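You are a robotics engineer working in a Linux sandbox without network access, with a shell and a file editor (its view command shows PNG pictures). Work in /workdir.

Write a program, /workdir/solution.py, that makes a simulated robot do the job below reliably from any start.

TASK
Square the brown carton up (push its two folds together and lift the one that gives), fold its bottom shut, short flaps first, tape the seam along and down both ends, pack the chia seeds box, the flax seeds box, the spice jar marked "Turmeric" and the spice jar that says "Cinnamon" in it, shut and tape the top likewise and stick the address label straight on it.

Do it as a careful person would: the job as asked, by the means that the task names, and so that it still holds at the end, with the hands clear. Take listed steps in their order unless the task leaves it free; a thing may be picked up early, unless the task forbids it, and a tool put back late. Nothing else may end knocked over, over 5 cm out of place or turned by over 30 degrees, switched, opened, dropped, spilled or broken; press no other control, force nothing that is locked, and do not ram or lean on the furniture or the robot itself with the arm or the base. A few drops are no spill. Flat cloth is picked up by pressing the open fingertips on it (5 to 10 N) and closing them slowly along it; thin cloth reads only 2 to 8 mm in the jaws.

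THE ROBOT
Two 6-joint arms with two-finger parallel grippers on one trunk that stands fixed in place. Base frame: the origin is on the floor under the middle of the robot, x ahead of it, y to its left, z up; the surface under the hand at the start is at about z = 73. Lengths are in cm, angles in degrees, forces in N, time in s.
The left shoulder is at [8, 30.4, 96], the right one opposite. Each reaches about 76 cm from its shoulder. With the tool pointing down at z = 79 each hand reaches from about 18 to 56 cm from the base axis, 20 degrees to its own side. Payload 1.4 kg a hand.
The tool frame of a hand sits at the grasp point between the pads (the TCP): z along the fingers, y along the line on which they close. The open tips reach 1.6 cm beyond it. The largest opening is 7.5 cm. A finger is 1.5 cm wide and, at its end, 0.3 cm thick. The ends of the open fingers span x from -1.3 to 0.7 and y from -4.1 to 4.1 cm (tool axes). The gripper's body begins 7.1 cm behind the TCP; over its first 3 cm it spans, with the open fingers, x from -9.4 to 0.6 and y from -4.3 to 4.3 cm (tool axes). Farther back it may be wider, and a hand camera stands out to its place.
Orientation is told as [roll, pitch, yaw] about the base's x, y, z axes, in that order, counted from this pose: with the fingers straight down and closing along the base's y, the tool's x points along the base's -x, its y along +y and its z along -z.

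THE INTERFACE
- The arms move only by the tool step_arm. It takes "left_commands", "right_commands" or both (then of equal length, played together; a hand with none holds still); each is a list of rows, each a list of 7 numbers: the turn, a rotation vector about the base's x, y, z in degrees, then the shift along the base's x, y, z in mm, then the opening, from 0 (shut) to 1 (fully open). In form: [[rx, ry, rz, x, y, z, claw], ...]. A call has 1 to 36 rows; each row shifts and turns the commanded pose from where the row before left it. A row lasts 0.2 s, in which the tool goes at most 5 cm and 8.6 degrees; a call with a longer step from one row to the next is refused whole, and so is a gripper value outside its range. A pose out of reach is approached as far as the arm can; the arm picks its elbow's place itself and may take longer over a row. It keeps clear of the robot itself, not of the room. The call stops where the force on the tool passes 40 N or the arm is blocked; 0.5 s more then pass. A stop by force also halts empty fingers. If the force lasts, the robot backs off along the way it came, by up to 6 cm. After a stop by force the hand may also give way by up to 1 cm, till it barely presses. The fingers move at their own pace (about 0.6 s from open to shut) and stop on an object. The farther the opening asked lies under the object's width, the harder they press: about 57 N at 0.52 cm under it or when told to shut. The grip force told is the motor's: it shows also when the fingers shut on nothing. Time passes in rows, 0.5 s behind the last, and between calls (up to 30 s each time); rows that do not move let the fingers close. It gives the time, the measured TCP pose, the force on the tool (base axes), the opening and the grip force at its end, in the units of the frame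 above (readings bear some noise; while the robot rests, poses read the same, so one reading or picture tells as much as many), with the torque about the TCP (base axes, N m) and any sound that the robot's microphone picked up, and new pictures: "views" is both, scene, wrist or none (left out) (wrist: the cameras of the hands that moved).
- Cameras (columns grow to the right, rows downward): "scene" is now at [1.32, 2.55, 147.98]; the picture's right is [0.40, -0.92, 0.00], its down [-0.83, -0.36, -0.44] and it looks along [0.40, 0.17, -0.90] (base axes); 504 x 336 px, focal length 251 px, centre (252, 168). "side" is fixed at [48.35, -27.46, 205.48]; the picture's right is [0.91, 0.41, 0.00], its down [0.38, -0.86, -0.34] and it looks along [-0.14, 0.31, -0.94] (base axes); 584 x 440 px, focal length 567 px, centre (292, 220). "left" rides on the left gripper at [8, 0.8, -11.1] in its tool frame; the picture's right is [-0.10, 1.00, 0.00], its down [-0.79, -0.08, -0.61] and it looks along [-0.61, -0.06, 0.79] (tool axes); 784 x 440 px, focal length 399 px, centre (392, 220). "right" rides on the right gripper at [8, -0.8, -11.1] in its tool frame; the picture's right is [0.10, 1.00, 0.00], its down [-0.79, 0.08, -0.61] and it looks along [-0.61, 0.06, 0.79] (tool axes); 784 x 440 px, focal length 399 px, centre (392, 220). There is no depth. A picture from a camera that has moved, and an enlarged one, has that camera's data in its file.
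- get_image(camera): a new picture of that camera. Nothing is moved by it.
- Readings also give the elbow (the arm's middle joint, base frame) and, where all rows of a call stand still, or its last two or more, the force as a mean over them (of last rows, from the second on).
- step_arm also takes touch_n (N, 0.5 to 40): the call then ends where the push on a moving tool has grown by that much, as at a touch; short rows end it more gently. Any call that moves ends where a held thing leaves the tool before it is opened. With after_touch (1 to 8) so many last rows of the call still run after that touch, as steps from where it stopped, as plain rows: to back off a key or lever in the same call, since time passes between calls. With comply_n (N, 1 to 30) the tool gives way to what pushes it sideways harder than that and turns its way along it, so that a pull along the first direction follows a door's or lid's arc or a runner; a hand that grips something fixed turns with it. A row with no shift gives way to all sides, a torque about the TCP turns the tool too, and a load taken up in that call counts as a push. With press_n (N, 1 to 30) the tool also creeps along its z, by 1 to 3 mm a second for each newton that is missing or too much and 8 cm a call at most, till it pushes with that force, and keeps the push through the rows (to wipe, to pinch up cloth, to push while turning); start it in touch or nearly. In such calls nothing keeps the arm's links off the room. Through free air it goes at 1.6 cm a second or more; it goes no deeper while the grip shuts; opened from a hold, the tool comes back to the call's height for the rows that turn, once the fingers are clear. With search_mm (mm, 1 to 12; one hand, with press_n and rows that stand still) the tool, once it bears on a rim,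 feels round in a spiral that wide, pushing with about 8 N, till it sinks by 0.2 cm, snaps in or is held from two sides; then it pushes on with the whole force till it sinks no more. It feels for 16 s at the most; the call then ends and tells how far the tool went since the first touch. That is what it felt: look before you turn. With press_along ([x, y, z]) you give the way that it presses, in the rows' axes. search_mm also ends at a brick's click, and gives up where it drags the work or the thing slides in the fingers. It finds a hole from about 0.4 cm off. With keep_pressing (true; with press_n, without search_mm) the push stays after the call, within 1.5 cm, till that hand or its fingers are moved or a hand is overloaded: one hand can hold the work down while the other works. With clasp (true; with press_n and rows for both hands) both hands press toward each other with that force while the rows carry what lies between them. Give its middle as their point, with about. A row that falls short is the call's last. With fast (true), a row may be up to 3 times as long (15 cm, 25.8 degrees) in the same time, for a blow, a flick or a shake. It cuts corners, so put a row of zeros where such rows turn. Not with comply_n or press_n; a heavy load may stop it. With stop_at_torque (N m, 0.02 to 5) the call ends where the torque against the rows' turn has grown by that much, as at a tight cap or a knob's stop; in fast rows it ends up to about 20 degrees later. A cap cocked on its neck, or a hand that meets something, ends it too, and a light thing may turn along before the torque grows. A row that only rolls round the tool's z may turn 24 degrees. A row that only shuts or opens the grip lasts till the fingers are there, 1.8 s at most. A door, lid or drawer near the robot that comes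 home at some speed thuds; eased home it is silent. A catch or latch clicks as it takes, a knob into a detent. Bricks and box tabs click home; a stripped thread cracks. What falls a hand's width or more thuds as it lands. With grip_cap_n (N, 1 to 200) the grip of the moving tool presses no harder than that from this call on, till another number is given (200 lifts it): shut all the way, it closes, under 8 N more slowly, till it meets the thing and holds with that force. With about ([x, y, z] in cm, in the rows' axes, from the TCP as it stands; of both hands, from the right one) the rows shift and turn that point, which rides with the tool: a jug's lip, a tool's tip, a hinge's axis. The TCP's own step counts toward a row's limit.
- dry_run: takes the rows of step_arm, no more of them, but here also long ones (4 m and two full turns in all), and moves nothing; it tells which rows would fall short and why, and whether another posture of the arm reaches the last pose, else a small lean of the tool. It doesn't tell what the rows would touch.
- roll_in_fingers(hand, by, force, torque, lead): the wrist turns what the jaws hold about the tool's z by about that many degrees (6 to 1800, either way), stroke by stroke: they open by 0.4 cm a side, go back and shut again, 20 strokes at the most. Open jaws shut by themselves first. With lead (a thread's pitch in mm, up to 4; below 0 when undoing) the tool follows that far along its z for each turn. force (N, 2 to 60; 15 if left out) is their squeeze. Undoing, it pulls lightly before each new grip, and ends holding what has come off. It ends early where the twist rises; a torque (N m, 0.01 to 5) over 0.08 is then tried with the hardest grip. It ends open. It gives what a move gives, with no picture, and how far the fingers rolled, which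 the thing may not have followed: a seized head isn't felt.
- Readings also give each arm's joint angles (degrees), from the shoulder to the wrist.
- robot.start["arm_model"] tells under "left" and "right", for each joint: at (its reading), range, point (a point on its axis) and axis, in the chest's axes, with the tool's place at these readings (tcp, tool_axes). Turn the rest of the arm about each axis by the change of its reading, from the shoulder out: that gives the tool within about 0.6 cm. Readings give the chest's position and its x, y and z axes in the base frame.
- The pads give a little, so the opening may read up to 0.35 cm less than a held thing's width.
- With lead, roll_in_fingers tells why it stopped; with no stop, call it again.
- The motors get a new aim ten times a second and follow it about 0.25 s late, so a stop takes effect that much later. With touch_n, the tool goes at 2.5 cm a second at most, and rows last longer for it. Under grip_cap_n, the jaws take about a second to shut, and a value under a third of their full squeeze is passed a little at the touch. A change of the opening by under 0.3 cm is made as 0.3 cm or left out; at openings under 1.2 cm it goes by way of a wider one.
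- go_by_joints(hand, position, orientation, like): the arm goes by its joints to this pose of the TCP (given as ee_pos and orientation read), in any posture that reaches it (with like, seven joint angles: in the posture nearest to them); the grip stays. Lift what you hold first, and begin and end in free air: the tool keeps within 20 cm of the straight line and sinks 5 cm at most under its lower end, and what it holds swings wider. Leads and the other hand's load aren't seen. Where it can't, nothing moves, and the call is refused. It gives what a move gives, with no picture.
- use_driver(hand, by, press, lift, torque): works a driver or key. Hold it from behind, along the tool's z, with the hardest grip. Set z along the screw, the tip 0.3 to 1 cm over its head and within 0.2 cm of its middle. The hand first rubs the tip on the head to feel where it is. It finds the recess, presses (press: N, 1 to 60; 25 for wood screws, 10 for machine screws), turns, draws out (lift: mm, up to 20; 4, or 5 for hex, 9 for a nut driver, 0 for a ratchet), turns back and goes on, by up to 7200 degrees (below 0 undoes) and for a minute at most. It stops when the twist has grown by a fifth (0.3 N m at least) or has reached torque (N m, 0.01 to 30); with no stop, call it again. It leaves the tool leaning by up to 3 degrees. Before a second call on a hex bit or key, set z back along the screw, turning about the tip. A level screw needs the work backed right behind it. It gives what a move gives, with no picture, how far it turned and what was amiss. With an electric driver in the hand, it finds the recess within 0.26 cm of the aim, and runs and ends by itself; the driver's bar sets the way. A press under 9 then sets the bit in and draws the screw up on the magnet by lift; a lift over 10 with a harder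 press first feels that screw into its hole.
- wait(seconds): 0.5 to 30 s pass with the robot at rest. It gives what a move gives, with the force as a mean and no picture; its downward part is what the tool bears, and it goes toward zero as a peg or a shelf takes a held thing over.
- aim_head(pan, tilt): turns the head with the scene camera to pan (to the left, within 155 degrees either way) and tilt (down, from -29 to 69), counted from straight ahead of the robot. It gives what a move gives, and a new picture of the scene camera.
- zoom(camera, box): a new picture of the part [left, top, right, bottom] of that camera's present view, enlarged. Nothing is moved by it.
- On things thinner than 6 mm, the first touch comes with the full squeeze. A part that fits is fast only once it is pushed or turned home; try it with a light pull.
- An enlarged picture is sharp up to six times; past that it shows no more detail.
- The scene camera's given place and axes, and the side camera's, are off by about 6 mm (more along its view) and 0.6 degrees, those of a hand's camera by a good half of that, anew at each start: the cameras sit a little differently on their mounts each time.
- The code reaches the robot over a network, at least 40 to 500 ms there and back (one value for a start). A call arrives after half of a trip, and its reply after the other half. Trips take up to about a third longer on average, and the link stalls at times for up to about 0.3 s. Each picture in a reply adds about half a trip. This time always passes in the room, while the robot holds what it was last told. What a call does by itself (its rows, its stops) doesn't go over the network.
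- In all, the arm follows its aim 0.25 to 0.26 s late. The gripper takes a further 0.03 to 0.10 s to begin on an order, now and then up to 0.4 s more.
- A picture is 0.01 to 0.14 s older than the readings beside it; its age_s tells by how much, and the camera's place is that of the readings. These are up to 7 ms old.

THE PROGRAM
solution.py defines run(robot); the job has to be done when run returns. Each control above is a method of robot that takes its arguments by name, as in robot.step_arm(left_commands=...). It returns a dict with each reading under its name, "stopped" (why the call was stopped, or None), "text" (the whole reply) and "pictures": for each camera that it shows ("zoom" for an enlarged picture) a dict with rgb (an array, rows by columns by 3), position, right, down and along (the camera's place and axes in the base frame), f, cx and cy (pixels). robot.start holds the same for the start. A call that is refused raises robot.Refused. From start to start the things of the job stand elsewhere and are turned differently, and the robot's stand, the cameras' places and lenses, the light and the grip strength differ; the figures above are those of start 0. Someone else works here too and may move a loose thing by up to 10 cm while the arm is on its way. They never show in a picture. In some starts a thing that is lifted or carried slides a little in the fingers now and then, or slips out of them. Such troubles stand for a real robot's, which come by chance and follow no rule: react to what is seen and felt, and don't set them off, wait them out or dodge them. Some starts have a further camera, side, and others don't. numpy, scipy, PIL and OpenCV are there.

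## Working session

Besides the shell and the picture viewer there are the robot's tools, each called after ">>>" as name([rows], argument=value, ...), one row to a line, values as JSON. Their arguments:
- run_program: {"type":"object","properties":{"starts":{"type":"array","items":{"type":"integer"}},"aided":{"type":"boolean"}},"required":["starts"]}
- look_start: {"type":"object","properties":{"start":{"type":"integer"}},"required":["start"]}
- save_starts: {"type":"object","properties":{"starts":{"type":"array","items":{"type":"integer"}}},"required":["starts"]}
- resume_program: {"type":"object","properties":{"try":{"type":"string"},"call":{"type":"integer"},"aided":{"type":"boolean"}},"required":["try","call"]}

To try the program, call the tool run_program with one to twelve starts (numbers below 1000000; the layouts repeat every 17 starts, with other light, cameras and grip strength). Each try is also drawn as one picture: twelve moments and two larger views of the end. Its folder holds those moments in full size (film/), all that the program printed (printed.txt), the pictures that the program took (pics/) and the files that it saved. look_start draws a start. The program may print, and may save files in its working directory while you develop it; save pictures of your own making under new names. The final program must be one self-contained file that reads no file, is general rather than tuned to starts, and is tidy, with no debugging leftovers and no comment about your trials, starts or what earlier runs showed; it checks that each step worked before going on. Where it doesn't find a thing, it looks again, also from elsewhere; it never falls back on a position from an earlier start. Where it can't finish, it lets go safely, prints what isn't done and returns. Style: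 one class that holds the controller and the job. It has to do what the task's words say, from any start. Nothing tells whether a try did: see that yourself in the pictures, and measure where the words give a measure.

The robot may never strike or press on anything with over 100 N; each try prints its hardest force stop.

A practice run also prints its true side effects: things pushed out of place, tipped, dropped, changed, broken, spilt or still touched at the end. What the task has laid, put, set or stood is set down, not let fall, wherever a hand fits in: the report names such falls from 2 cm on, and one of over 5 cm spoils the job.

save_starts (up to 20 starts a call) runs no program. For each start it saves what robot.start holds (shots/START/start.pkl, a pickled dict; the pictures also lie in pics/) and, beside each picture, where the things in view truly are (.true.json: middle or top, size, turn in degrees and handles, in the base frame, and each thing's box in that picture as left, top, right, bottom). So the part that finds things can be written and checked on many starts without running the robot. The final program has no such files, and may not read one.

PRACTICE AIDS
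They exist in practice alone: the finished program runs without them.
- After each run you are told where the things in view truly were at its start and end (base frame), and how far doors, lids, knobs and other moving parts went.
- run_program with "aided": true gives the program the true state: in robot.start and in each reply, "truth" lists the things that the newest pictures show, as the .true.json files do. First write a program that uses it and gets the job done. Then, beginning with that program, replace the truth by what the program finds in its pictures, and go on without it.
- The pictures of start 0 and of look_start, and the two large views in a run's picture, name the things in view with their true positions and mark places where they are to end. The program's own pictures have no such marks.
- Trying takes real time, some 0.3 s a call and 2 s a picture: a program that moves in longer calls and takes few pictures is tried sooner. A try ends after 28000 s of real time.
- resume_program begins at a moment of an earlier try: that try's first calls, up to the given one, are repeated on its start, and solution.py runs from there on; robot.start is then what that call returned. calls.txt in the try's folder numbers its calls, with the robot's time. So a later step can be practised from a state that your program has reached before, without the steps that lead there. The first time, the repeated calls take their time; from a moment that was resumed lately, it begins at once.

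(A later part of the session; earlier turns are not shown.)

```bash
cd /workdir && sed -i 's/fix=rot(e,-5)/fix=rot(e,5)/' exp/e11.py && ./mk exp/e11.py 020_start3 54
```

```text
(no output)
```

>>> resume_program(try="020_start3", call=54, aided=true)

```text
start 3: the program ran to its end; ended at 113 s after 16 calls; force stops 0; side effects: kit gun is still touched; kit carton left bottom is still touched; picture: runs/021_start3/film.png
truly, at the start (base frame, cm): brown carton middle [47.2, -14.4, 73.2], turned -86.0 degrees; chia seeds box middle [43.1, 16.8, 77.2], turned -76.0 degrees; brown carton inside top [43.0, -14.6, 79.8], turned -86.0 degrees; flax seeds box middle [45.0, 6.3, 77.2], turned -85.0 degrees; spice jar middle [34.7, 15.1, 77.0], turned -70.0 degrees; spice jar middle [36.6, 4.7, 77.0], turned -88.0 degrees; address label middle [53.9, 13.5, 81.0], turned -80.0 degrees; lid middle [34.7, 15.1, 79.9], turned -70.0 degrees; lid middle [36.6, 4.7, 79.9], turned -88.0 degrees; brown carton left bottom flap middle [39.3, -12.3, 73.8], turned to 0.0 degrees (shut 90.0, open 0.0); brown carton front bottom flap middle [39.1, -14.9, 73.2], turned to 0.0 degrees (shut 90.0, open 0.0); parcel parts tray middle [47.9, 12.4, 73.4], turned -80.0 degrees; brown carton left wall middle [47.1, -11.9, 73.8], turned to 2.0 degrees (shut 90.0, open 0.0); brown carton back bottom flap middle [39.9, -27.8, 74.0], turned to 0.0 degrees (shut 90.0, open 0.0); label feeder middle [57.7, 14.1, 77.2], turned -80.0 degrees; brown carton back wall middle [48.0, -27.3, 74.0], turned to 178.0 degrees (shut 90.0, open 0.0)
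truly, at the end (base frame, cm): chia seeds box middle [43.1, 16.8, 77.2], turned -76.0 degrees; brown carton inside top [43.0, -14.6, 79.8], turned -86.0 degrees; flax seeds box middle [45.0, 6.3, 77.2], turned -85.0 degrees; spice jar middle [34.7, 15.1, 77.0], turned -70.0 degrees; spice jar middle [36.6, 4.7, 77.0], turned -88.0 degrees; address label middle [53.9, 13.5, 81.0], turned -80.0 degrees; brown carton front bottom flap middle [39.1, -14.9, 73.2], turned to -0.0 degrees (shut 90.0, open 0.0); brown carton left bottom flap middle [39.3, -12.3, 73.8], turned to 0.5 degrees (shut 90.0, open 0.0); brown carton left wall middle [47.1, -11.9, 73.8], turned to 2.0 degrees (shut 90.0, open 0.0); red tape gun middle [49.3, -22.1, 94.1], turned -86.0 degrees; brown carton back bottom flap middle [39.9, -27.8, 74.0], turned to 0.0 degrees (shut 90.0, open 0.0); brown carton back wall middle [48.0, -27.3, 74.0], turned to 178.0 degrees (shut 90.0, open 0.0); brown carton left top flap middle [54.8, -11.4, 73.8], turned to 0.0 degrees (shut 90.0, open 0.0); brown carton front top flap middle [55.3, -13.9, 73.2], turned to 0.0 degrees (shut 90.0, open 0.0); brown carton back top flap middle [56.1, -26.8, 74.0], turned to 0.0 degrees (shut 90.0, open 0.0); lid middle [36.6, 4.7, 79.9], turned -88.0 degrees
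truly, parts that move: brown carton left bottom flap turns from 90 (shut) to 0 (open) degrees: 0 at the start, 0 to 0.5 on the way, 0.5 at the end; brown carton front bottom flap turns from 90 (shut) to 0 (open) degrees: 0 at the start, -0.1 to 0 on the way, -0 at the end; brown carton left wall turns from 90 (shut) to 0 (open) degrees: 2 at the start, 2 to 2 on the way, 2 at the end; brown carton back bottom flap turns from 90 (shut) to 0 (open) degrees: 0 at the start, 0 to 0 on the way, 0 at the end; brown carton back wall turns from 90 (shut) to 0 (open) degrees: 178 at the start, 178 to 178 on the way, 178 at the end; brown carton right bottom flap turns from 90 (shut) to 0 (open) degrees: -0 at the start, -0 to -0 on the way, 0 at the end; brown carton back top flap turns from 90 (shut) to 0 (open) degrees: 0 at the start, 0 to 0 on the way, 0 at the end; brown carton left top flap turns from 90 (shut) to 0 (open) degrees: 0 at the start, 0 to 0 on the way, 0 at the end
[ 52.13 -24.8   75.45]
above roller [ 50.38 -33.4   78.15] F [-1.  -0.6 -4.2] [0.06, 0.0, 0.0] w 2.18 []
[{'name': 'red tape gun', 'centre': [50.1, -38.3, 92.2], 'size': [30.7, 12.5, 5.8], 'yaw': 81.0, 'tilt': 90, 'foot_top_z': [76.8, 107.6], 'handles': [[50.0, -36.7, 101.6]]}]
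h 2.4 F 0 roller [ 50.54 -33.32  75.82] F [ 0.9 -0.7 -4.1] [0.06, 0.04, -0.03] w 2.18 []
h 2.3 F 12 roller [ 49.83 -33.26  74.88] F [0.8 0.2 7.8] [0.49, 0.14, -0.01] w 2.18 []
[{'name': 'red tape gun', 'centre': [50.0, -38.2, 89.1], 'size': [30.7, 12.5, 5.8], 'yaw': 113.0, 'tilt': 90, 'foot_top_z': [73.7, 104.6], 'handles': [[50.0, -36.6, 98.5]]}]
s 16 roller [ 50.   -32.35  74.92] F [ 0.4 -1.5  7.2] [0.12, 0.21, 0.04] w 2.18 []
s 13 roller [ 49.98 -29.79  75.04] F [ 3.3 -1.8  7.5] [0.06, 0.1, 0.1] w 2.18 []
s 10 roller [ 49.96 -26.18  75.2 ] F [-0.1 -1.2  8.7] [0.18, 0.18, 0.03] w 2.18 []
[{'name': 'red tape gun', 'centre': [49.9, -30.8, 89.7], 'size': [30.7, 12.5, 5.8], 'yaw': -72.0, 'tilt': 91, 'foot_top_z': [74.1, 105.3], 'handles': [[49.7, -28.7, 99.0]]}]
up roller [ 49.84 -23.28  79.27] F [-1.  -0.3 -3.8] [0.27, 0.01, 0.0] w 2.18 []
```

```bash
cd /workdir && ./last zoom 4 .9
```

```text
runs/021_start3
```

View /workdir/view/a.png

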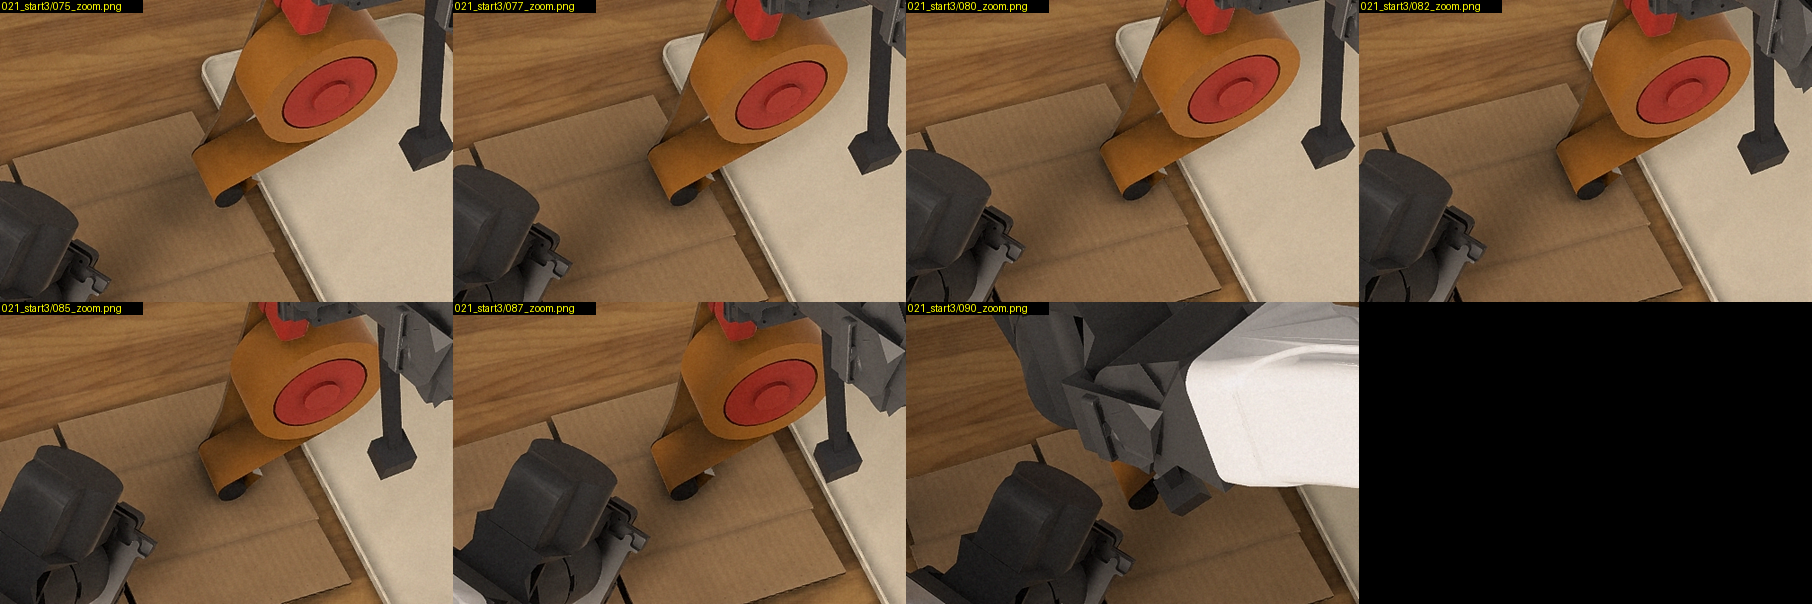

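```bash
cd /workdir
python3 - <<'EOF'
s=open('/workdir/exp/e10.py').read()
head=s[:s.index("    b.swing(")]
open('/workdir/exp/e11.py','w').write(head+'''    fix=rot(e,5)
    p,R=b.pose('right'); gR=R.T@fix@R@gR; gp=R.T@fix@R@gp; b.mem['gR']=gR; b.mem['gp']=gp
    b.path({'right':[hand(c+10*e+5*Z+2*n),hand(c+16*e+5*Z+2*n)]},step=1.5)
    b.go('left',F=0*Z); b.by('left',8*Z); b.swing('left',np.array([30,25,100.]),DOWN)
    for g in (20,35,44,-30,-60):
        b.path({'right':[hand(c+16*e+4*Z+2*n,g),hand(c+16*e+2.3*Z+2*n,g),hand(c+16*e+2.3*Z+2*n,g,-10*Z)]},hold=3,step=1)
        b.path({'right':[hand(c+10*e+2.3*Z+2*n,g,-10*Z)]},hold=2,step=1); print('g',g,rol(),b.force('right'))
        b.path({'right':[hand(c+13*e+2.3*Z+2*n,g,-10*Z),hand(c+13*e+2.3*Z+2*n,g),hand(c+13*e+6*Z+2*n,g),hand(c+13*e+6*Z+2*n,15)]},hold=2,step=1); look(f'g {g}')
    b.save()
''')
EOF
./mk exp/e11.py 020_start3 54
```

```text
(no output)
```

>>> resume_program(try="020_start3", call=54, aided=true)

```text
start 3: the program ran to its end; ended at 174 s after 26 calls; force stops 0; side effects: kit gun is still touched; picture: runs/022_start3/film.png
truly, at the start (base frame, cm): brown carton middle [47.2, -14.4, 73.2], turned -86.0 degrees; chia seeds box middle [43.1, 16.8, 77.2], turned -76.0 degrees; brown carton inside top [43.0, -14.6, 79.8], turned -86.0 degrees; flax seeds box middle [45.0, 6.3, 77.2], turned -85.0 degrees; spice jar middle [34.7, 15.1, 77.0], turned -70.0 degrees; spice jar middle [36.6, 4.7, 77.0], turned -88.0 degrees; address label middle [53.9, 13.5, 81.0], turned -80.0 degrees; lid middle [34.7, 15.1, 79.9], turned -70.0 degrees; lid middle [36.6, 4.7, 79.9], turned -88.0 degrees; brown carton left bottom flap middle [39.3, -12.3, 73.8], turned to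 0.0 degrees (shut 90.0, open 0.0); brown carton front bottom flap middle [39.1, -14.9, 73.2], turned to 0.0 degrees (shut 90.0, open 0.0); parcel parts tray middle [47.9, 12.4, 73.4], turned -80.0 degrees; brown carton left wall middle [47.1, -11.9, 73.8], turned to 2.0 degrees (shut 90.0, open 0.0); brown carton back bottom flap middle [39.9, -27.8, 74.0], turned to 0.0 degrees (shut 90.0, open 0.0); label feeder middle [57.7, 14.1, 77.2], turned -80.0 degrees; brown carton back wall middle [48.0, -27.3, 74.0], turned to 178.0 degrees (shut 90.0, open 0.0)
truly, at the end (base frame, cm): chia seeds box middle [43.1, 16.8, 77.2], turned -76.0 degrees; brown carton inside top [43.0, -14.6, 79.8], turned -86.0 degrees; flax seeds box middle [45.0, 6.3, 77.2], turned -85.0 degrees; spice jar middle [34.7, 15.1, 77.0], turned -70.0 degrees; spice jar middle [36.6, 4.7, 77.0], turned -88.0 degrees; address label middle [53.9, 13.5, 81.0], turned -80.0 degrees; red tape gun middle [49.8, -35.8, 91.5], turned 95.0 degrees; lid middle [34.7, 15.1, 79.9], turned -70.0 degrees; brown carton back wall middle [48.0, -27.3, 74.0], turned to 178.0 degrees (shut 90.0, open 0.0); brown carton back top flap middle [56.1, -26.8, 74.0], turned to 0.0 degrees (shut 90.0, open 0.0); brown carton back bottom flap middle [39.9, -27.8, 74.0], turned to 0.0 degrees (shut 90.0, open 0.0); lid middle [36.6, 4.7, 79.9], turned -88.0 degrees; parcel fittings tray middle [48.9, -50.4, 73.4], turned -89.0 degrees; brown carton front top flap middle [55.3, -13.9, 73.2], turned to 0.0 degrees (shut 90.0, open 0.0); parcel parts tray middle [47.9, 12.4, 73.4], turned -80.0 degrees; brown carton left wall middle [47.1, -11.9, 73.8], turned to 2.0 degrees (shut 90.0, open 0.0)
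truly, parts that move: brown carton left bottom flap turns from 90 (shut) to 0 (open) degrees: 0 at the start, 0 to 0.5 on the way, 0.4 at the end; brown carton front bottom flap turns from 90 (shut) to 0 (open) degrees: 0 at the start, 0 to 0 on the way, -0 at the end; brown carton left wall turns from 90 (shut) to 0 (open) degrees: 2 at the start, 2 to 2 on the way, 2 at the end; brown carton back bottom flap turns from 90 (shut) to 0 (open) degrees: 0 at the start, 0 to 0 on the way, 0 at the end; brown carton back wall turns from 90 (shut) to 0 (open) degrees: 178 at the start, 178 to 178 on the way, 178 at the end; brown carton left top flap turns from 90 (shut) to 0 (open) degrees: 0 at the start, 0 to 0 on the way, 0 at the end; brown carton front top flap turns from 90 (shut) to 0 (open) degrees: 0 at the start, 0 to 0 on the way, 0 at the end; brown carton back top flap turns from 90 (shut) to 0 (open) degrees: 0 at the start, 0 to 0 on the way, 0 at the end
g 20 [ 50.72 -26.19  75.07] [ 1.  -1.2  5.2]
g 20 roller [ 50.4  -27.29  79.33] F [ 0.2 -0.8 -4.1] [-0.02, -0.01, 0.01] w 2.18 []
g 35 [ 50.92 -25.98  74.84] [ 1.3 -1.5  5.1]
g 35 roller [ 49.86 -27.19  78.92] F [-0.5  0.6 -4.7] [-0.02, -0.02, 0.02] w 2.18 []
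g 44 [ 51.93 -27.05  74.71] [ 0.8 -2.9  7. ]
g 44 roller [ 50.39 -27.33  79.27] F [ 1.6 -0.6 -4.1] [-0.01, -0.05, 0.02] w 2.18 []
g -30 [ 49.02 -25.88  75.18] [-0.1 -1.4  4.6]
g -30 roller [ 49.94 -27.42  79.08] F [ 0.   0.8 -5. ] [-0.03, 0.03, -0.02] w 2.18 []
g -60 [ 49.7  -24.85  74.88] [-0.8 -1.2  4.3]
g -60 roller [ 49.95 -27.37  79.14] F [-0.5  0.6 -4. ] [-0.06, -0.02, -0.01] w 2.18 []
```

```bash
cd /workdir && ./last zoom 3 1
```

```text
runs/022_start3
```

View /workdir/view/a.png

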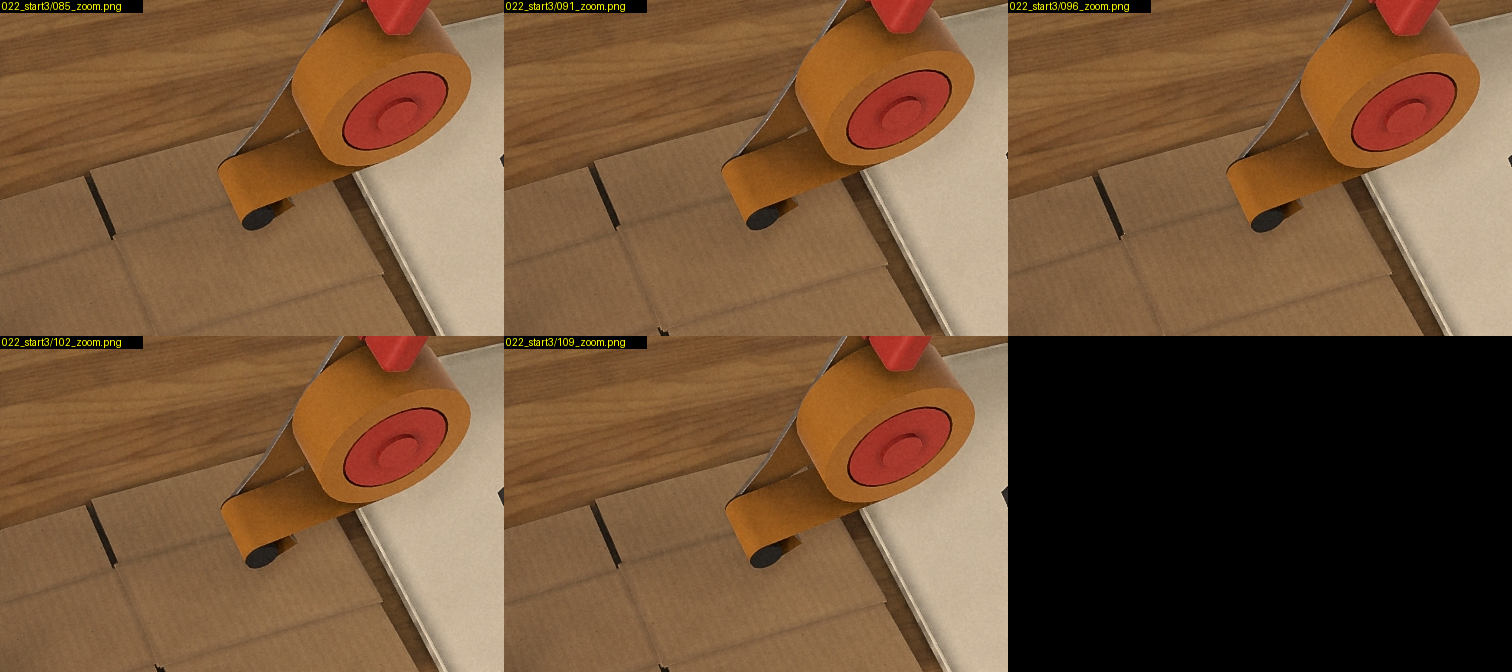

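```bash
cd /workdir; ls; cat lib.py; cat mk; cat last
```

```text
__pycache__
exp
last
lib.py
mk
pics
runs
shots
solution.py
start0
tools
view
import numpy as np, json, math, re
from scipy.spatial.transform import Rotation as Ro
np.set_printoptions(precision=2,suppress=True,linewidth=160)
DOWN=np.diag([-1.,1.,-1.])
X,Y,Z=np.eye(3)
def unit(v):
    v=np.asarray(v,float); return v/np.linalg.norm(v)
def rot(axis,deg): return Ro.from_rotvec(unit(axis)*math.radians(deg)).as_matrix()
def rpy(o): return Ro.from_euler('xyz',o,degrees=True).as_matrix()@DOWN
def torpy(R): return Ro.from_matrix(R@DOWN).as_euler('xyz',degrees=True)
def frame(z,x=None,y=None):
    z=unit(z)
    if x is not None:
        x=np.asarray(x,float); x=unit(x-z*(x@z)); y=np.cross(z,x)
    else:
        y=np.asarray(y,float); y=unit(y-z*(y@z)); x=np.cross(y,z)
    return np.c_[x,y,z]
LO=np.array([-148,-88,2,-88,2,-118.]);HI=np.array([173,118,175,88,178,118.])
def ik(h,p,R):
    """joint angles (6) and the margin to the limits in degrees; None where out of reach"""
    sg=1 if h=='left' else -1
    w5=np.asarray(p,float)-16.63*R[:,2]-4.4*R[:,0]-np.array([6,30*sg,96.])
    az=math.atan2(w5[1],w5[0]); e=np.array([math.cos(az),math.sin(az),0]); n=np.cross(Z,e)
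    z=R[:,2]; d=z-n*(z@n)
    if np.linalg.norm(d)<1e-6: return None,-99
    d=unit(d); w4=w5-7.4*d; r=w4@e-2; hz=w4[2]
    L1,L2=26.4,math.hypot(24.5,6); D=math.hypot(r,hz)
    if D>L1+L2-1e-6 or D<2: return None,-(D-L1-L2)*5-10
    a=math.acos((L1*L1+D*D-L2*L2)/(2*L1*D)); up=math.atan2(hz,r)+a
    el=np.array([L1*math.cos(up),L1*math.sin(up)]); fo=math.atan2(hz-el[1],r-el[0])-math.atan2(6,24.5)
    q2=90-math.degrees(up); q3=90-math.degrees(fo)-q2
    q4=(math.degrees(fo-math.atan2(d[2],d@e))+180)%360-180
    side=math.degrees(math.asin(np.clip(z@n,-1,1)))
    x0=np.cross(n,d); y0=np.cross(z,x0)
    roll=math.degrees(math.atan2(R[:,0]@y0,R[:,0]@x0))
    q=np.array([-sg*math.degrees(az),q2,q3,q4,90+sg*side,-sg*roll])
    return q,float(min((q-LO).min(),(HI-q).min(),(L1+L2-D)*10))
def px(p,P):
    d=np.asarray(P,float)-p['position']; z=d@p['along']
    return np.stack([p['cx']+p['f']*(d@p['right'])/z, p['cy']+p['f']*(d@p['down'])/z],-1)
PT=np.array([[6,0,91.91],[8,0,96],[8,0,122.4],[32.5,0,128.4],[39.9,0,128.4],[43.43,0,128.4]]); Q0=np.array([0,0,90,0,90,0.])
def chain(h,q):
    sg=1 if h=='left' else -1
    A=np.array([[0,0,-sg],[0,1,0],[0,1,0],[0,1,0],[0,0,sg],[-sg,0,0.]]); P=PT+[0,30*sg,0]
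    R=np.eye(3);t=np.zeros(3); ax=[];pt=[]; Rs=Ro.from_rotvec(A*(q-Q0)[:,None],degrees=True).as_matrix()
    for i in range(6):
        ax.append(R@A[i]); pt.append(R@P[i]+t); t=t+R@(P[i]-Rs[i]@P[i]); R=R@Rs[i]
    return R@np.array([56.53,30*sg,124.])+t, R@np.array([[0,0,1],[0,1,0],[-1,0,0.]]),np.array(ax),np.array(pt)
def grav(h,q):
    p,R,ax,pt=chain(h,q)
    ms=[(1,(pt[1]+pt[2])/2,1.47),(2,(pt[2]+pt[3])/2,.98),(3,(pt[3]+pt[4])/2,.47),(4,pt[4],.4),(5,p-10*R[:,2]-3.5*R[:,0],.7)]
    return np.array([sum(ax[j]@np.cross(c-pt[j],[0,0,-9.81*m])/100 for k,c,m in ms if k>=j) for j in range(6)])
CAL={'left':dict(off=np.array([-0.37,1.91,2.41,-0.42,-1.38,-2.58]),g=np.array([0,-.03,-.44,.59,-.1,0]),base=np.array([.43,.25,.77])),
     'right':dict(off=np.array([-.41,-.75,.11,-3.73,-1.92,2.02]),g=np.array([0,.05,.02,.07,.1,0]),base=np.array([-1.27,-.24,.07]))}
KP=np.array([80,80,80,10,10,10.])
STATE=None
class Bot:
    def __init__(s,robot):
        s.r=robot; s.last=robot.start; s.cmd={}; s.grip={}; s.n=0; s.cal=CAL; s.states={}; s.mem={}; s.ff={h:np.zeros(6) for h in CAL}; s.log=[]
        for h in('left','right'):
            s.cmd[h]=s.pose(h); s.grip[h]=min(1,s.last[h+'_gripper_width']/7.49)
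        if STATE:
            s.n=STATE['n']; s.grip=STATE['grip']; s.cmd={h:(np.array(v[0]),np.array(v[1])) for h,v in STATE['cmd'].items()}; s.mem=STATE['mem']; s.ff={h:np.array(v) for h,v in STATE.get('ff',s.ff).items()}
    def save(s):
        s.states[s.n]=dict(n=s.n,ff={h:v.tolist() for h,v in s.ff.items()},grip=dict(s.grip),cmd={h:[v[0].tolist(),v[1].tolist()] for h,v in s.cmd.items()},mem=json.loads(json.dumps(s.mem,default=lambda a:a.tolist())))
        json.dump(s.states,open('states.json','w'))
    def totrue(s,h,p,R):
        q=ik(h,p,R)[0]; c=s.cal[h]
        if q is None: q=np.delete(s.last[h+'_joint angles'],2)
        p,R=chain(h,q+c['off']+c['g']*grav(h,q))[:2]; return p+c['base'],R
    def joints(s,h,p,R):
        c=s.cal[h]; q=ik(h,p-c['base'],R)[0]
        if q is None: return None,-99
        q=q-c['off']; q=q-c['g']*grav(h,q); return q,min((q-LO).min(),(HI-q).min())
    def toread(s,h,p,R,F=None):
        q,m=s.joints(h,p,R)
        if h in s.mem.get('load',{}):
            w,c=s.mem['load'][h]; c=np.array(c); F=(np.zeros(6) if F is None else F)+np.r_[w*Z,np.cross(R@c,w*Z)/100]
        if m>=0 and F is not None and np.any(F):
            P,_,ax,pt=chain(h,q); q=q+np.degrees((np.cross(ax,P-pt)@F[:3]/100+ax@F[3:])/KP); m=min((q-LO).min(),(HI-q).min())
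        if m<0: raise Exception(f'unreachable {h} {p} z={R[:,2]} x={R[:,0]} {q}')
        return chain(h,q)[:2]
    def pose(s,h): return s.totrue(h,np.array(s.last[h+'_ee_pos'],float), rpy(s.last[h+'_orientation']))
    def force(s,h): return np.array(s.last[h+'_contact_force'])
    def call(s,name,**k):
        s.save(); r=getattr(s.r,name)(**k); s.n+=1
        if 'left_ee_pos' in r: s.last=r
        if 'truth' in r: s.tr=r['truth']
        return r
    def show(s,tag='',hands=('left','right')):
        s.save(); t=f"[{s.n}] {tag}"
        f=lambda v:' '.join('%.1f'%x for x in v)
        for h in hands:
            p,R=s.pose(h); c,C=s.cmd[h]
            s.log.append(dict(h=h,qc=ik(h,*s.toread(h,c,C,s.ff[h]))[0].tolist(),q=ik(h,s.last[h+'_ee_pos'],rpy(s.last[h+'_orientation']))[0].tolist(),F=s.last[h+'_contact_force'],T=s.last[h+'_ft_torque'])); json.dump(s.log,open('log.json','w'))
            t+=f" |{h[0]} p {f(p)} dp {f(p-c)} dR {np.degrees(Ro.from_matrix(R@C.T).magnitude()):.0f} F {f(s.force(h))} w {s.last[h+'_gripper_width']}"
        if s.last['stopped']: t+=' STOP '+str(s.last['stopped']).replace('the force on the tool changed by as much as was asked; the commanded pose now lies on the row\'s line, as far along as the tool got','touch')
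        for l in s.last['text'].split('\n'):
            if not l.startswith(('left_','right_','clock','chest','head','left joints','right joints','stopped')): t+=' // '+l
        print(t)
    def path(s,paths,fstep=2.5,step=3.,turn=7.,grip=None,hold=0,**k):
        """paths: hand -> list of (p,R), equal lengths"""
        cur={h:(*s.cmd[h],s.ff[h]) for h in paths}; trace={h:[] for h in paths}; first=dict(cur)
        if grip: s.grip.update(grip)
        for i in range(len(next(iter(paths.values())))):
            n=1; to={}
            for h in paths:
                w=paths[h][i]; F=cur[h][2] if len(w)<3 or w[2] is None else np.r_[w[2],np.zeros(6-len(w[2]))]
                to[h]=(np.array(w[0],float),w[1],F); rv=Ro.from_matrix(w[1]@cur[h][1].T).as_rotvec(degrees=True); dF=np.linalg.norm((F-cur[h][2])*[1,1,1,4,4,4])
                n=max(n,math.ceil(np.linalg.norm(w[0]-cur[h][0])/step+dF/fstep-1e-6),math.ceil(np.linalg.norm(rv)/turn+dF/5-1e-6))
            for h in paths:
                (a,A,f),(p,R,F)=cur[h],to[h]; rv=Ro.from_matrix(R@A.T).as_rotvec(degrees=True)
                trace[h]+=[(a+(p-a)*t,Ro.from_rotvec(rv*t,degrees=True).as_matrix()@A,f+(F-f)*t) for t in np.arange(1,n+1)/n]
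                cur[h]=to[h]
        rows={}
        for h in paths:
            trace[h]+=[cur[h]]*hold; rd=[s.toread(h,*t) for t in [first[h]]+trace[h]]
            rows[h]=[[*map(float,Ro.from_matrix(b[1]@a[1].T).as_rotvec(degrees=True).round(5)),*map(float,((b[0]-a[0])*10).round(4)),float(s.grip[h])] for a,b in zip(rd,rd[1:])]
        N=len(next(iter(rows.values()))); views=k.pop('views',None)
        for a in range(0,N,36):
            kk=dict(k)
            if views and a+36>=N: kk['views']=views
            r=s.call('step_arm',**{h+'_commands':rows[h][a:a+36] for h in paths},**kk)
            short=r['stopped'] or 'out of reach' in r['text'] or 'press_n' in k
            m=re.search(r'row (\d+)',str(r['stopped']))
            for h in paths:
                if m and 'on the row' in r['stopped']:
                    i=a+int(m[1])-1; A=trace[h][i-1] if i else s.cmd[h]; B=trace[h][i]; d=B[0]-A[0]
                    s.cmd[h]=(A[0]+d*((s.pose(h)[0]-A[0])@d)/(d@d+1e-9),B[1])
                elif short: s.cmd[h]=s.pose(h); s.ff[h]=np.zeros(6)
                else: t=trace[h][min(N,a+36)-1]; s.cmd[h]=t[:2]; s.ff[h]=t[2]
            if short: break
        return r
    def go(s,h,p=None,R=None,g=None,F=None,**k):
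        p=s.cmd[h][0] if p is None else np.array(p,float); R=s.cmd[h][1] if R is None else R
        return s.path({h:[(p,R,F)]},grip=None if g is None else {h:g},**k)
    def carry(s,h,w,c):
        p,R=s.cmd[h]; F=np.r_[w*Z,np.cross(R@c,w*Z)/100]; s.go(h,F=F); s.ff[h]=np.zeros(6); s.mem['load']={h:(w,np.array(c))}
    def by(s,h,d,**k): return s.go(h,s.cmd[h][0]+d,**k)
    def jump(s,h,p,R):
        a,A=s.toread(h,np.array(p,float),R)
        r=s.call('go_by_joints',hand=h,position=[float(v) for v in a],orientation=[float(v) for v in torpy(A)])
        s.cmd[h]=(np.array(p,float),R); return r
    def swing(s,h,p,R,**k):
        q0=ik(h,*s.cmd[h])[0]; q1=ik(h,p,R)[0]; N=math.ceil(abs(q1-q0).max()/5)
        return s.path({h:[chain(h,q0+(q1-q0)*t)[:2] for t in np.arange(1,N)/N]+[(p,R)]},**k)
    def zoom(s,cam,pic,P,half):
        u,v=px(pic,P); H,W=pic['rgb'].shape[:2]; hv=half*H/W
        u=np.clip(u,half,W-half); v=np.clip(v,hv,H-hv)
        return s.call('zoom',camera=cam,box=[int(u-half),int(v-hv),int(u+half),int(v+hv)])['pictures']['zoom']
    def snap(s,P,half=85,cam='scene'):
        if not hasattr(s,'pic'): s.pic={}
        if cam not in s.pic: s.pic[cam]=s.call('get_image',camera=cam)['pictures'][cam]
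        return s.zoom(cam,s.pic[cam],P,half)
    def truth(s,name): return [t for t in s.tr if t['name']==name]
    def carton(s):
        print('      ',' '.join((t['name'][13:].replace('bottom','B').replace('top','T').replace(' flap','').replace(' wall','W').replace(' ','')+'=%.0f'%t['now'] if 'now' in t else f"C={t['centre']} yaw {t['yaw']} tilt {t['tilt']}") for t in sorted(s.tr,key=lambda t:t['name']) if t['name'].startswith('brown') and 'inside' not in t['name']))
CAMP={'left':np.array([8,.8,-11.1]),'right':np.array([8,-.8,-11.1])}
CAMA={'left':unit([-.61,-.06,.79]),'right':unit([-.61,.06,.79])}
def lookpose(h,target,along,up,dist,lift=12):
    """tool pose whose camera sees target from dist, lift degrees above the picture's centre"""
    a=rot(Y,lift)@CAMA[h]
    R=frame(along,x=up)@frame(a,x=X).T
    return np.array(target,float)-unit(along)*dist-R@CAMP[h],R
#!/usr/bin/env python3
"""mk file.py [run_dir call]: builds solution.py, with the saved state of that call"""
import sys,json,py_compile
s=open('/workdir/lib.py').read()
if len(sys.argv)>2:
    st=json.load(open(f'/workdir/runs/{sys.argv[2]}/states.json'))[sys.argv[3]]
    s=s.replace('STATE=None','STATE='+repr(st))
open('/workdir/solution.py','w').write(s+open(sys.argv[1]).read()); py_compile.compile('/workdir/solution.py',doraise=True)
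#!/bin/sh
# montage of the last run's pictures: last pattern cols scale
cd /workdir; R=$(ls -dt runs/* | head -1); rm -f view/a.png; python3 tools/mont.py view/a.png ${2:-4} ${3:-.8} $(ls $R/pics/*${1:-zoom}*.png); echo $R
```

```bash
cd /workdir; cat exp/e8.py; cat exp/e9.py; cat exp/e11.py; ls runs; ls runs/017*
```

```text
def run(robot):
    b=Bot(robot); b.tr=[]
    c=np.array([47.2,-14.4,73]); ya=math.radians(-86.3); e=np.array([math.cos(ya),math.sin(ya),0]); n=np.cross(Z,e)
    L=c-9*e; Rr=c+22*e; mid=c+6*e+[0,0,5]
    tip=lambda h: b.pose(h)[0]+1.6*b.pose(h)[1][:,2]
    R={'left':frame(unit(.25*e+.3*n-.92*Z),y=-n),'right':frame(-Z+.05*e,x=-e)}
    if R['left'][:,0]@e>0: R['left']=R['left']@np.diag([-1,-1,1])
    at=lambda h,T,F=(0,0,0):(T-1.6*R[h][:,2],R[h],np.array(F,float))
    def walls():
        b.call('get_image',camera='scene')
        print('   ',[(t['name'][13:],t.get('now',t['centre'])) for t in b.tr if t['name'].endswith(('left wall','carton'))])
    b.path({h:[(b.cmd[h][0]+6*Z,b.cmd[h][1])] for h in R})
    S=L+9*e-11.1*n
    b.path({'left':[at('left',S+4*Z)],'right':[at('right',Rr+1.3*e+6*Z)]},grip={'right':1})
    for k in range(8):
        b.path({'left':[at('left',S+1.8*Z),at('left',S+.6*Z),at('left',S+.3*Z,-2*Z)]},step=.5,hold=2)
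        t=tip('left'); print('probe n %.2f h %.2f'%((t-c)@n,t[2]-73))
        if t[2]-73<.8: break
        b.path({'left':[at('left',S+1.8*Z)]},step=.7); S=S-.2*n
    b.path({'left':[at('left',S+.3*Z,-12*Z)],'right':[at('right',Rr+1.3*e+.0*Z)]},hold=2,step=1); b.show('pin'); b.snap(mid)
    P0=Rr+.2*Z+.7*e
    for th in (2,6,10,15,20,28,36):
        t=math.radians(th)
        b.path({'right':[at('right',P0-13*(1-math.cos(t))*e+13*(math.sin(t)-.035)*Z,-6*e)]},step=.5,hold=2); b.show(f'arc {th}')
        walls()
    b.snap(mid)
    b.path({'right':[at('right',tip('right')+3*e)]},step=1,hold=4); walls()
    b.path({'left':[at('left',S+.2*Z),at('left',S-2*n+2*Z)]},hold=4); walls(); b.call('wait',seconds=10); walls()
def run(robot):
    b=Bot(robot); b.tr=[]
    c=np.array([47.2,-14.4,73]); ya=math.radians(-86.3); e=np.array([math.cos(ya),math.sin(ya),0]); n=np.cross(Z,e)
    G=rot(Z,1); gc=np.array([48.7,-49.9,76.4]); t=20
    Rl=rot(Y,-t)@DOWN@np.diag([-1,-1,1]); tcp=np.array([-6.8,-2.0,-.2]); piv=np.array([2,.5,0])
    b.path({h:[(b.cmd[h][0]+12*Z,b.cmd[h][1])] for h in ('left','right')})
    for a in range(0,60,2):
        if b.joints('right',gc+G@tcp,rot(Z,a)@G@Rl)[1]>4: break
    print('swivel',a); G2=rot(Z,a)@G; Rg=G2@Rl; pg=gc+G@tcp; gc2=gc+G@piv-G2@piv
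    b.jump('right',pg+12*Z,Rg); b.go('right',g=1,hold=3); b.go('right',pg+4*Z,hold=1,views='wrist')
    b.go('right',pg,step=1,hold=1); b.show('at',['right'])
    b.go('right',g=.65,hold=2); b.go('right',gc2+G2@tcp,g=.5,step=.7,hold=1)
    b.go('right',g=0,hold=5,views='wrist'); b.show('shut',['right']); b.snap(gc); T=b.truth('red tape gun')[0]; print(T)
    G2=rot(Z,T['yaw']); gc2=np.array(T['centre'])
    p,R=b.pose('right'); b.mem['gR']=R.T@G2; b.mem['gp']=R.T@(gc2-p)
    b.carry('right',4.5,R.T@(gc2+G2@[1,0,0]-p))
    b.by('right',10*Z,step=1.5,hold=3); b.show('lifted',['right']); b.snap(gc+10*Z); print(b.truth('red tape gun'))
    roller=np.array([14.3,-5.2,0])
    def hand(P,Gw): R=Gw@b.mem['gR'].T; return P-Gw@roller-R@b.mem['gp'],R
    Gw=np.c_[-Z,e,np.cross(-Z,e)]
    b.by('right',12*Z); b.go('left',[30,20,98],DOWN)
    b.jump('right',*hand(c+16*e+14*Z+1*n,Gw)); b.go('right',*hand(c+16*e+8*Z+1*n,Gw),hold=3,step=2.5,turn=6); b.show('nose down',['right']); b.snap(c+16*e+12*Z); print(b.truth('red tape gun'))
    b.call('get_image',camera='side'); b.save()
def run(robot):
    b=Bot(robot); b.tr=[]
    c=np.array([47.2,-14.4,73]); ya=math.radians(-86.3); e=np.array([math.cos(ya),math.sin(ya),0]); n=np.cross(Z,e)
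    gR=np.array(b.mem['gR']); gp=np.array(b.mem['gp']); roller=np.array([14.3,-5.2,0])
    def hand(P,g=0,F=(0,0,0)):
        Gw=rot(np.cross(-Z,-e),g)@np.c_[-Z,e,np.cross(-Z,e)]
        R=Gw@gR.T; p=P-Gw@roller-R@gp; F=np.array(F,float); return p,R,np.r_[F,np.cross(P-p,F)/100]
    def rol(): p,R=b.pose('right'); return p+R@(gp+gR@roller)
    def look(tag):
        print(tag,'roller',rol(),'F',b.force('right'),b.last['right_ft_torque'],'w',b.last['right_gripper_width'],[l for l in b.last['text'].split('\n') if 'sound' in l or 'hear' in l])
        b.snap(rol()+3*Z,half=55)
    fix=rot(e,5)
    p,R=b.pose('right'); gR=R.T@fix@R@gR; gp=R.T@fix@R@gp; b.mem['gR']=gR; b.mem['gp']=gp
    b.path({'right':[hand(c+10*e+5*Z+2*n),hand(c+16*e+5*Z+2*n)]},step=1.5)
    b.go('left',F=0*Z); b.by('left',8*Z); b.swing('left',np.array([30,25,100.]),DOWN)
    for g in (20,35,44,-30,-60):
        b.path({'right':[hand(c+16*e+4*Z+2*n,g),hand(c+16*e+2.3*Z+2*n,g),hand(c+16*e+2.3*Z+2*n,g,-10*Z)]},hold=3,step=1)
        b.path({'right':[hand(c+10*e+2.3*Z+2*n,g,-10*Z)]},hold=2,step=1); print('g',g,rol(),b.force('right'))
        b.path({'right':[hand(c+13*e+2.3*Z+2*n,g,-10*Z),hand(c+13*e+2.3*Z+2*n,g),hand(c+13*e+6*Z+2*n,g),hand(c+13*e+6*Z+2*n,15)]},hold=2,step=1); look(f'g {g}')
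    b.save()
002_start3
003_start3
004_start3
005_start11
006_start14
007_start20
007_start3
008_start3
009_start3
010_start3
011_start3
012_start3
013_start3
014_start3
015_start3
016_start3
017_start3
018_start3
019_start3
020_start3
021_start3
022_start3
calls.txt
film
film.png
log.json
pics
printed.txt
solution.py
states.json
```

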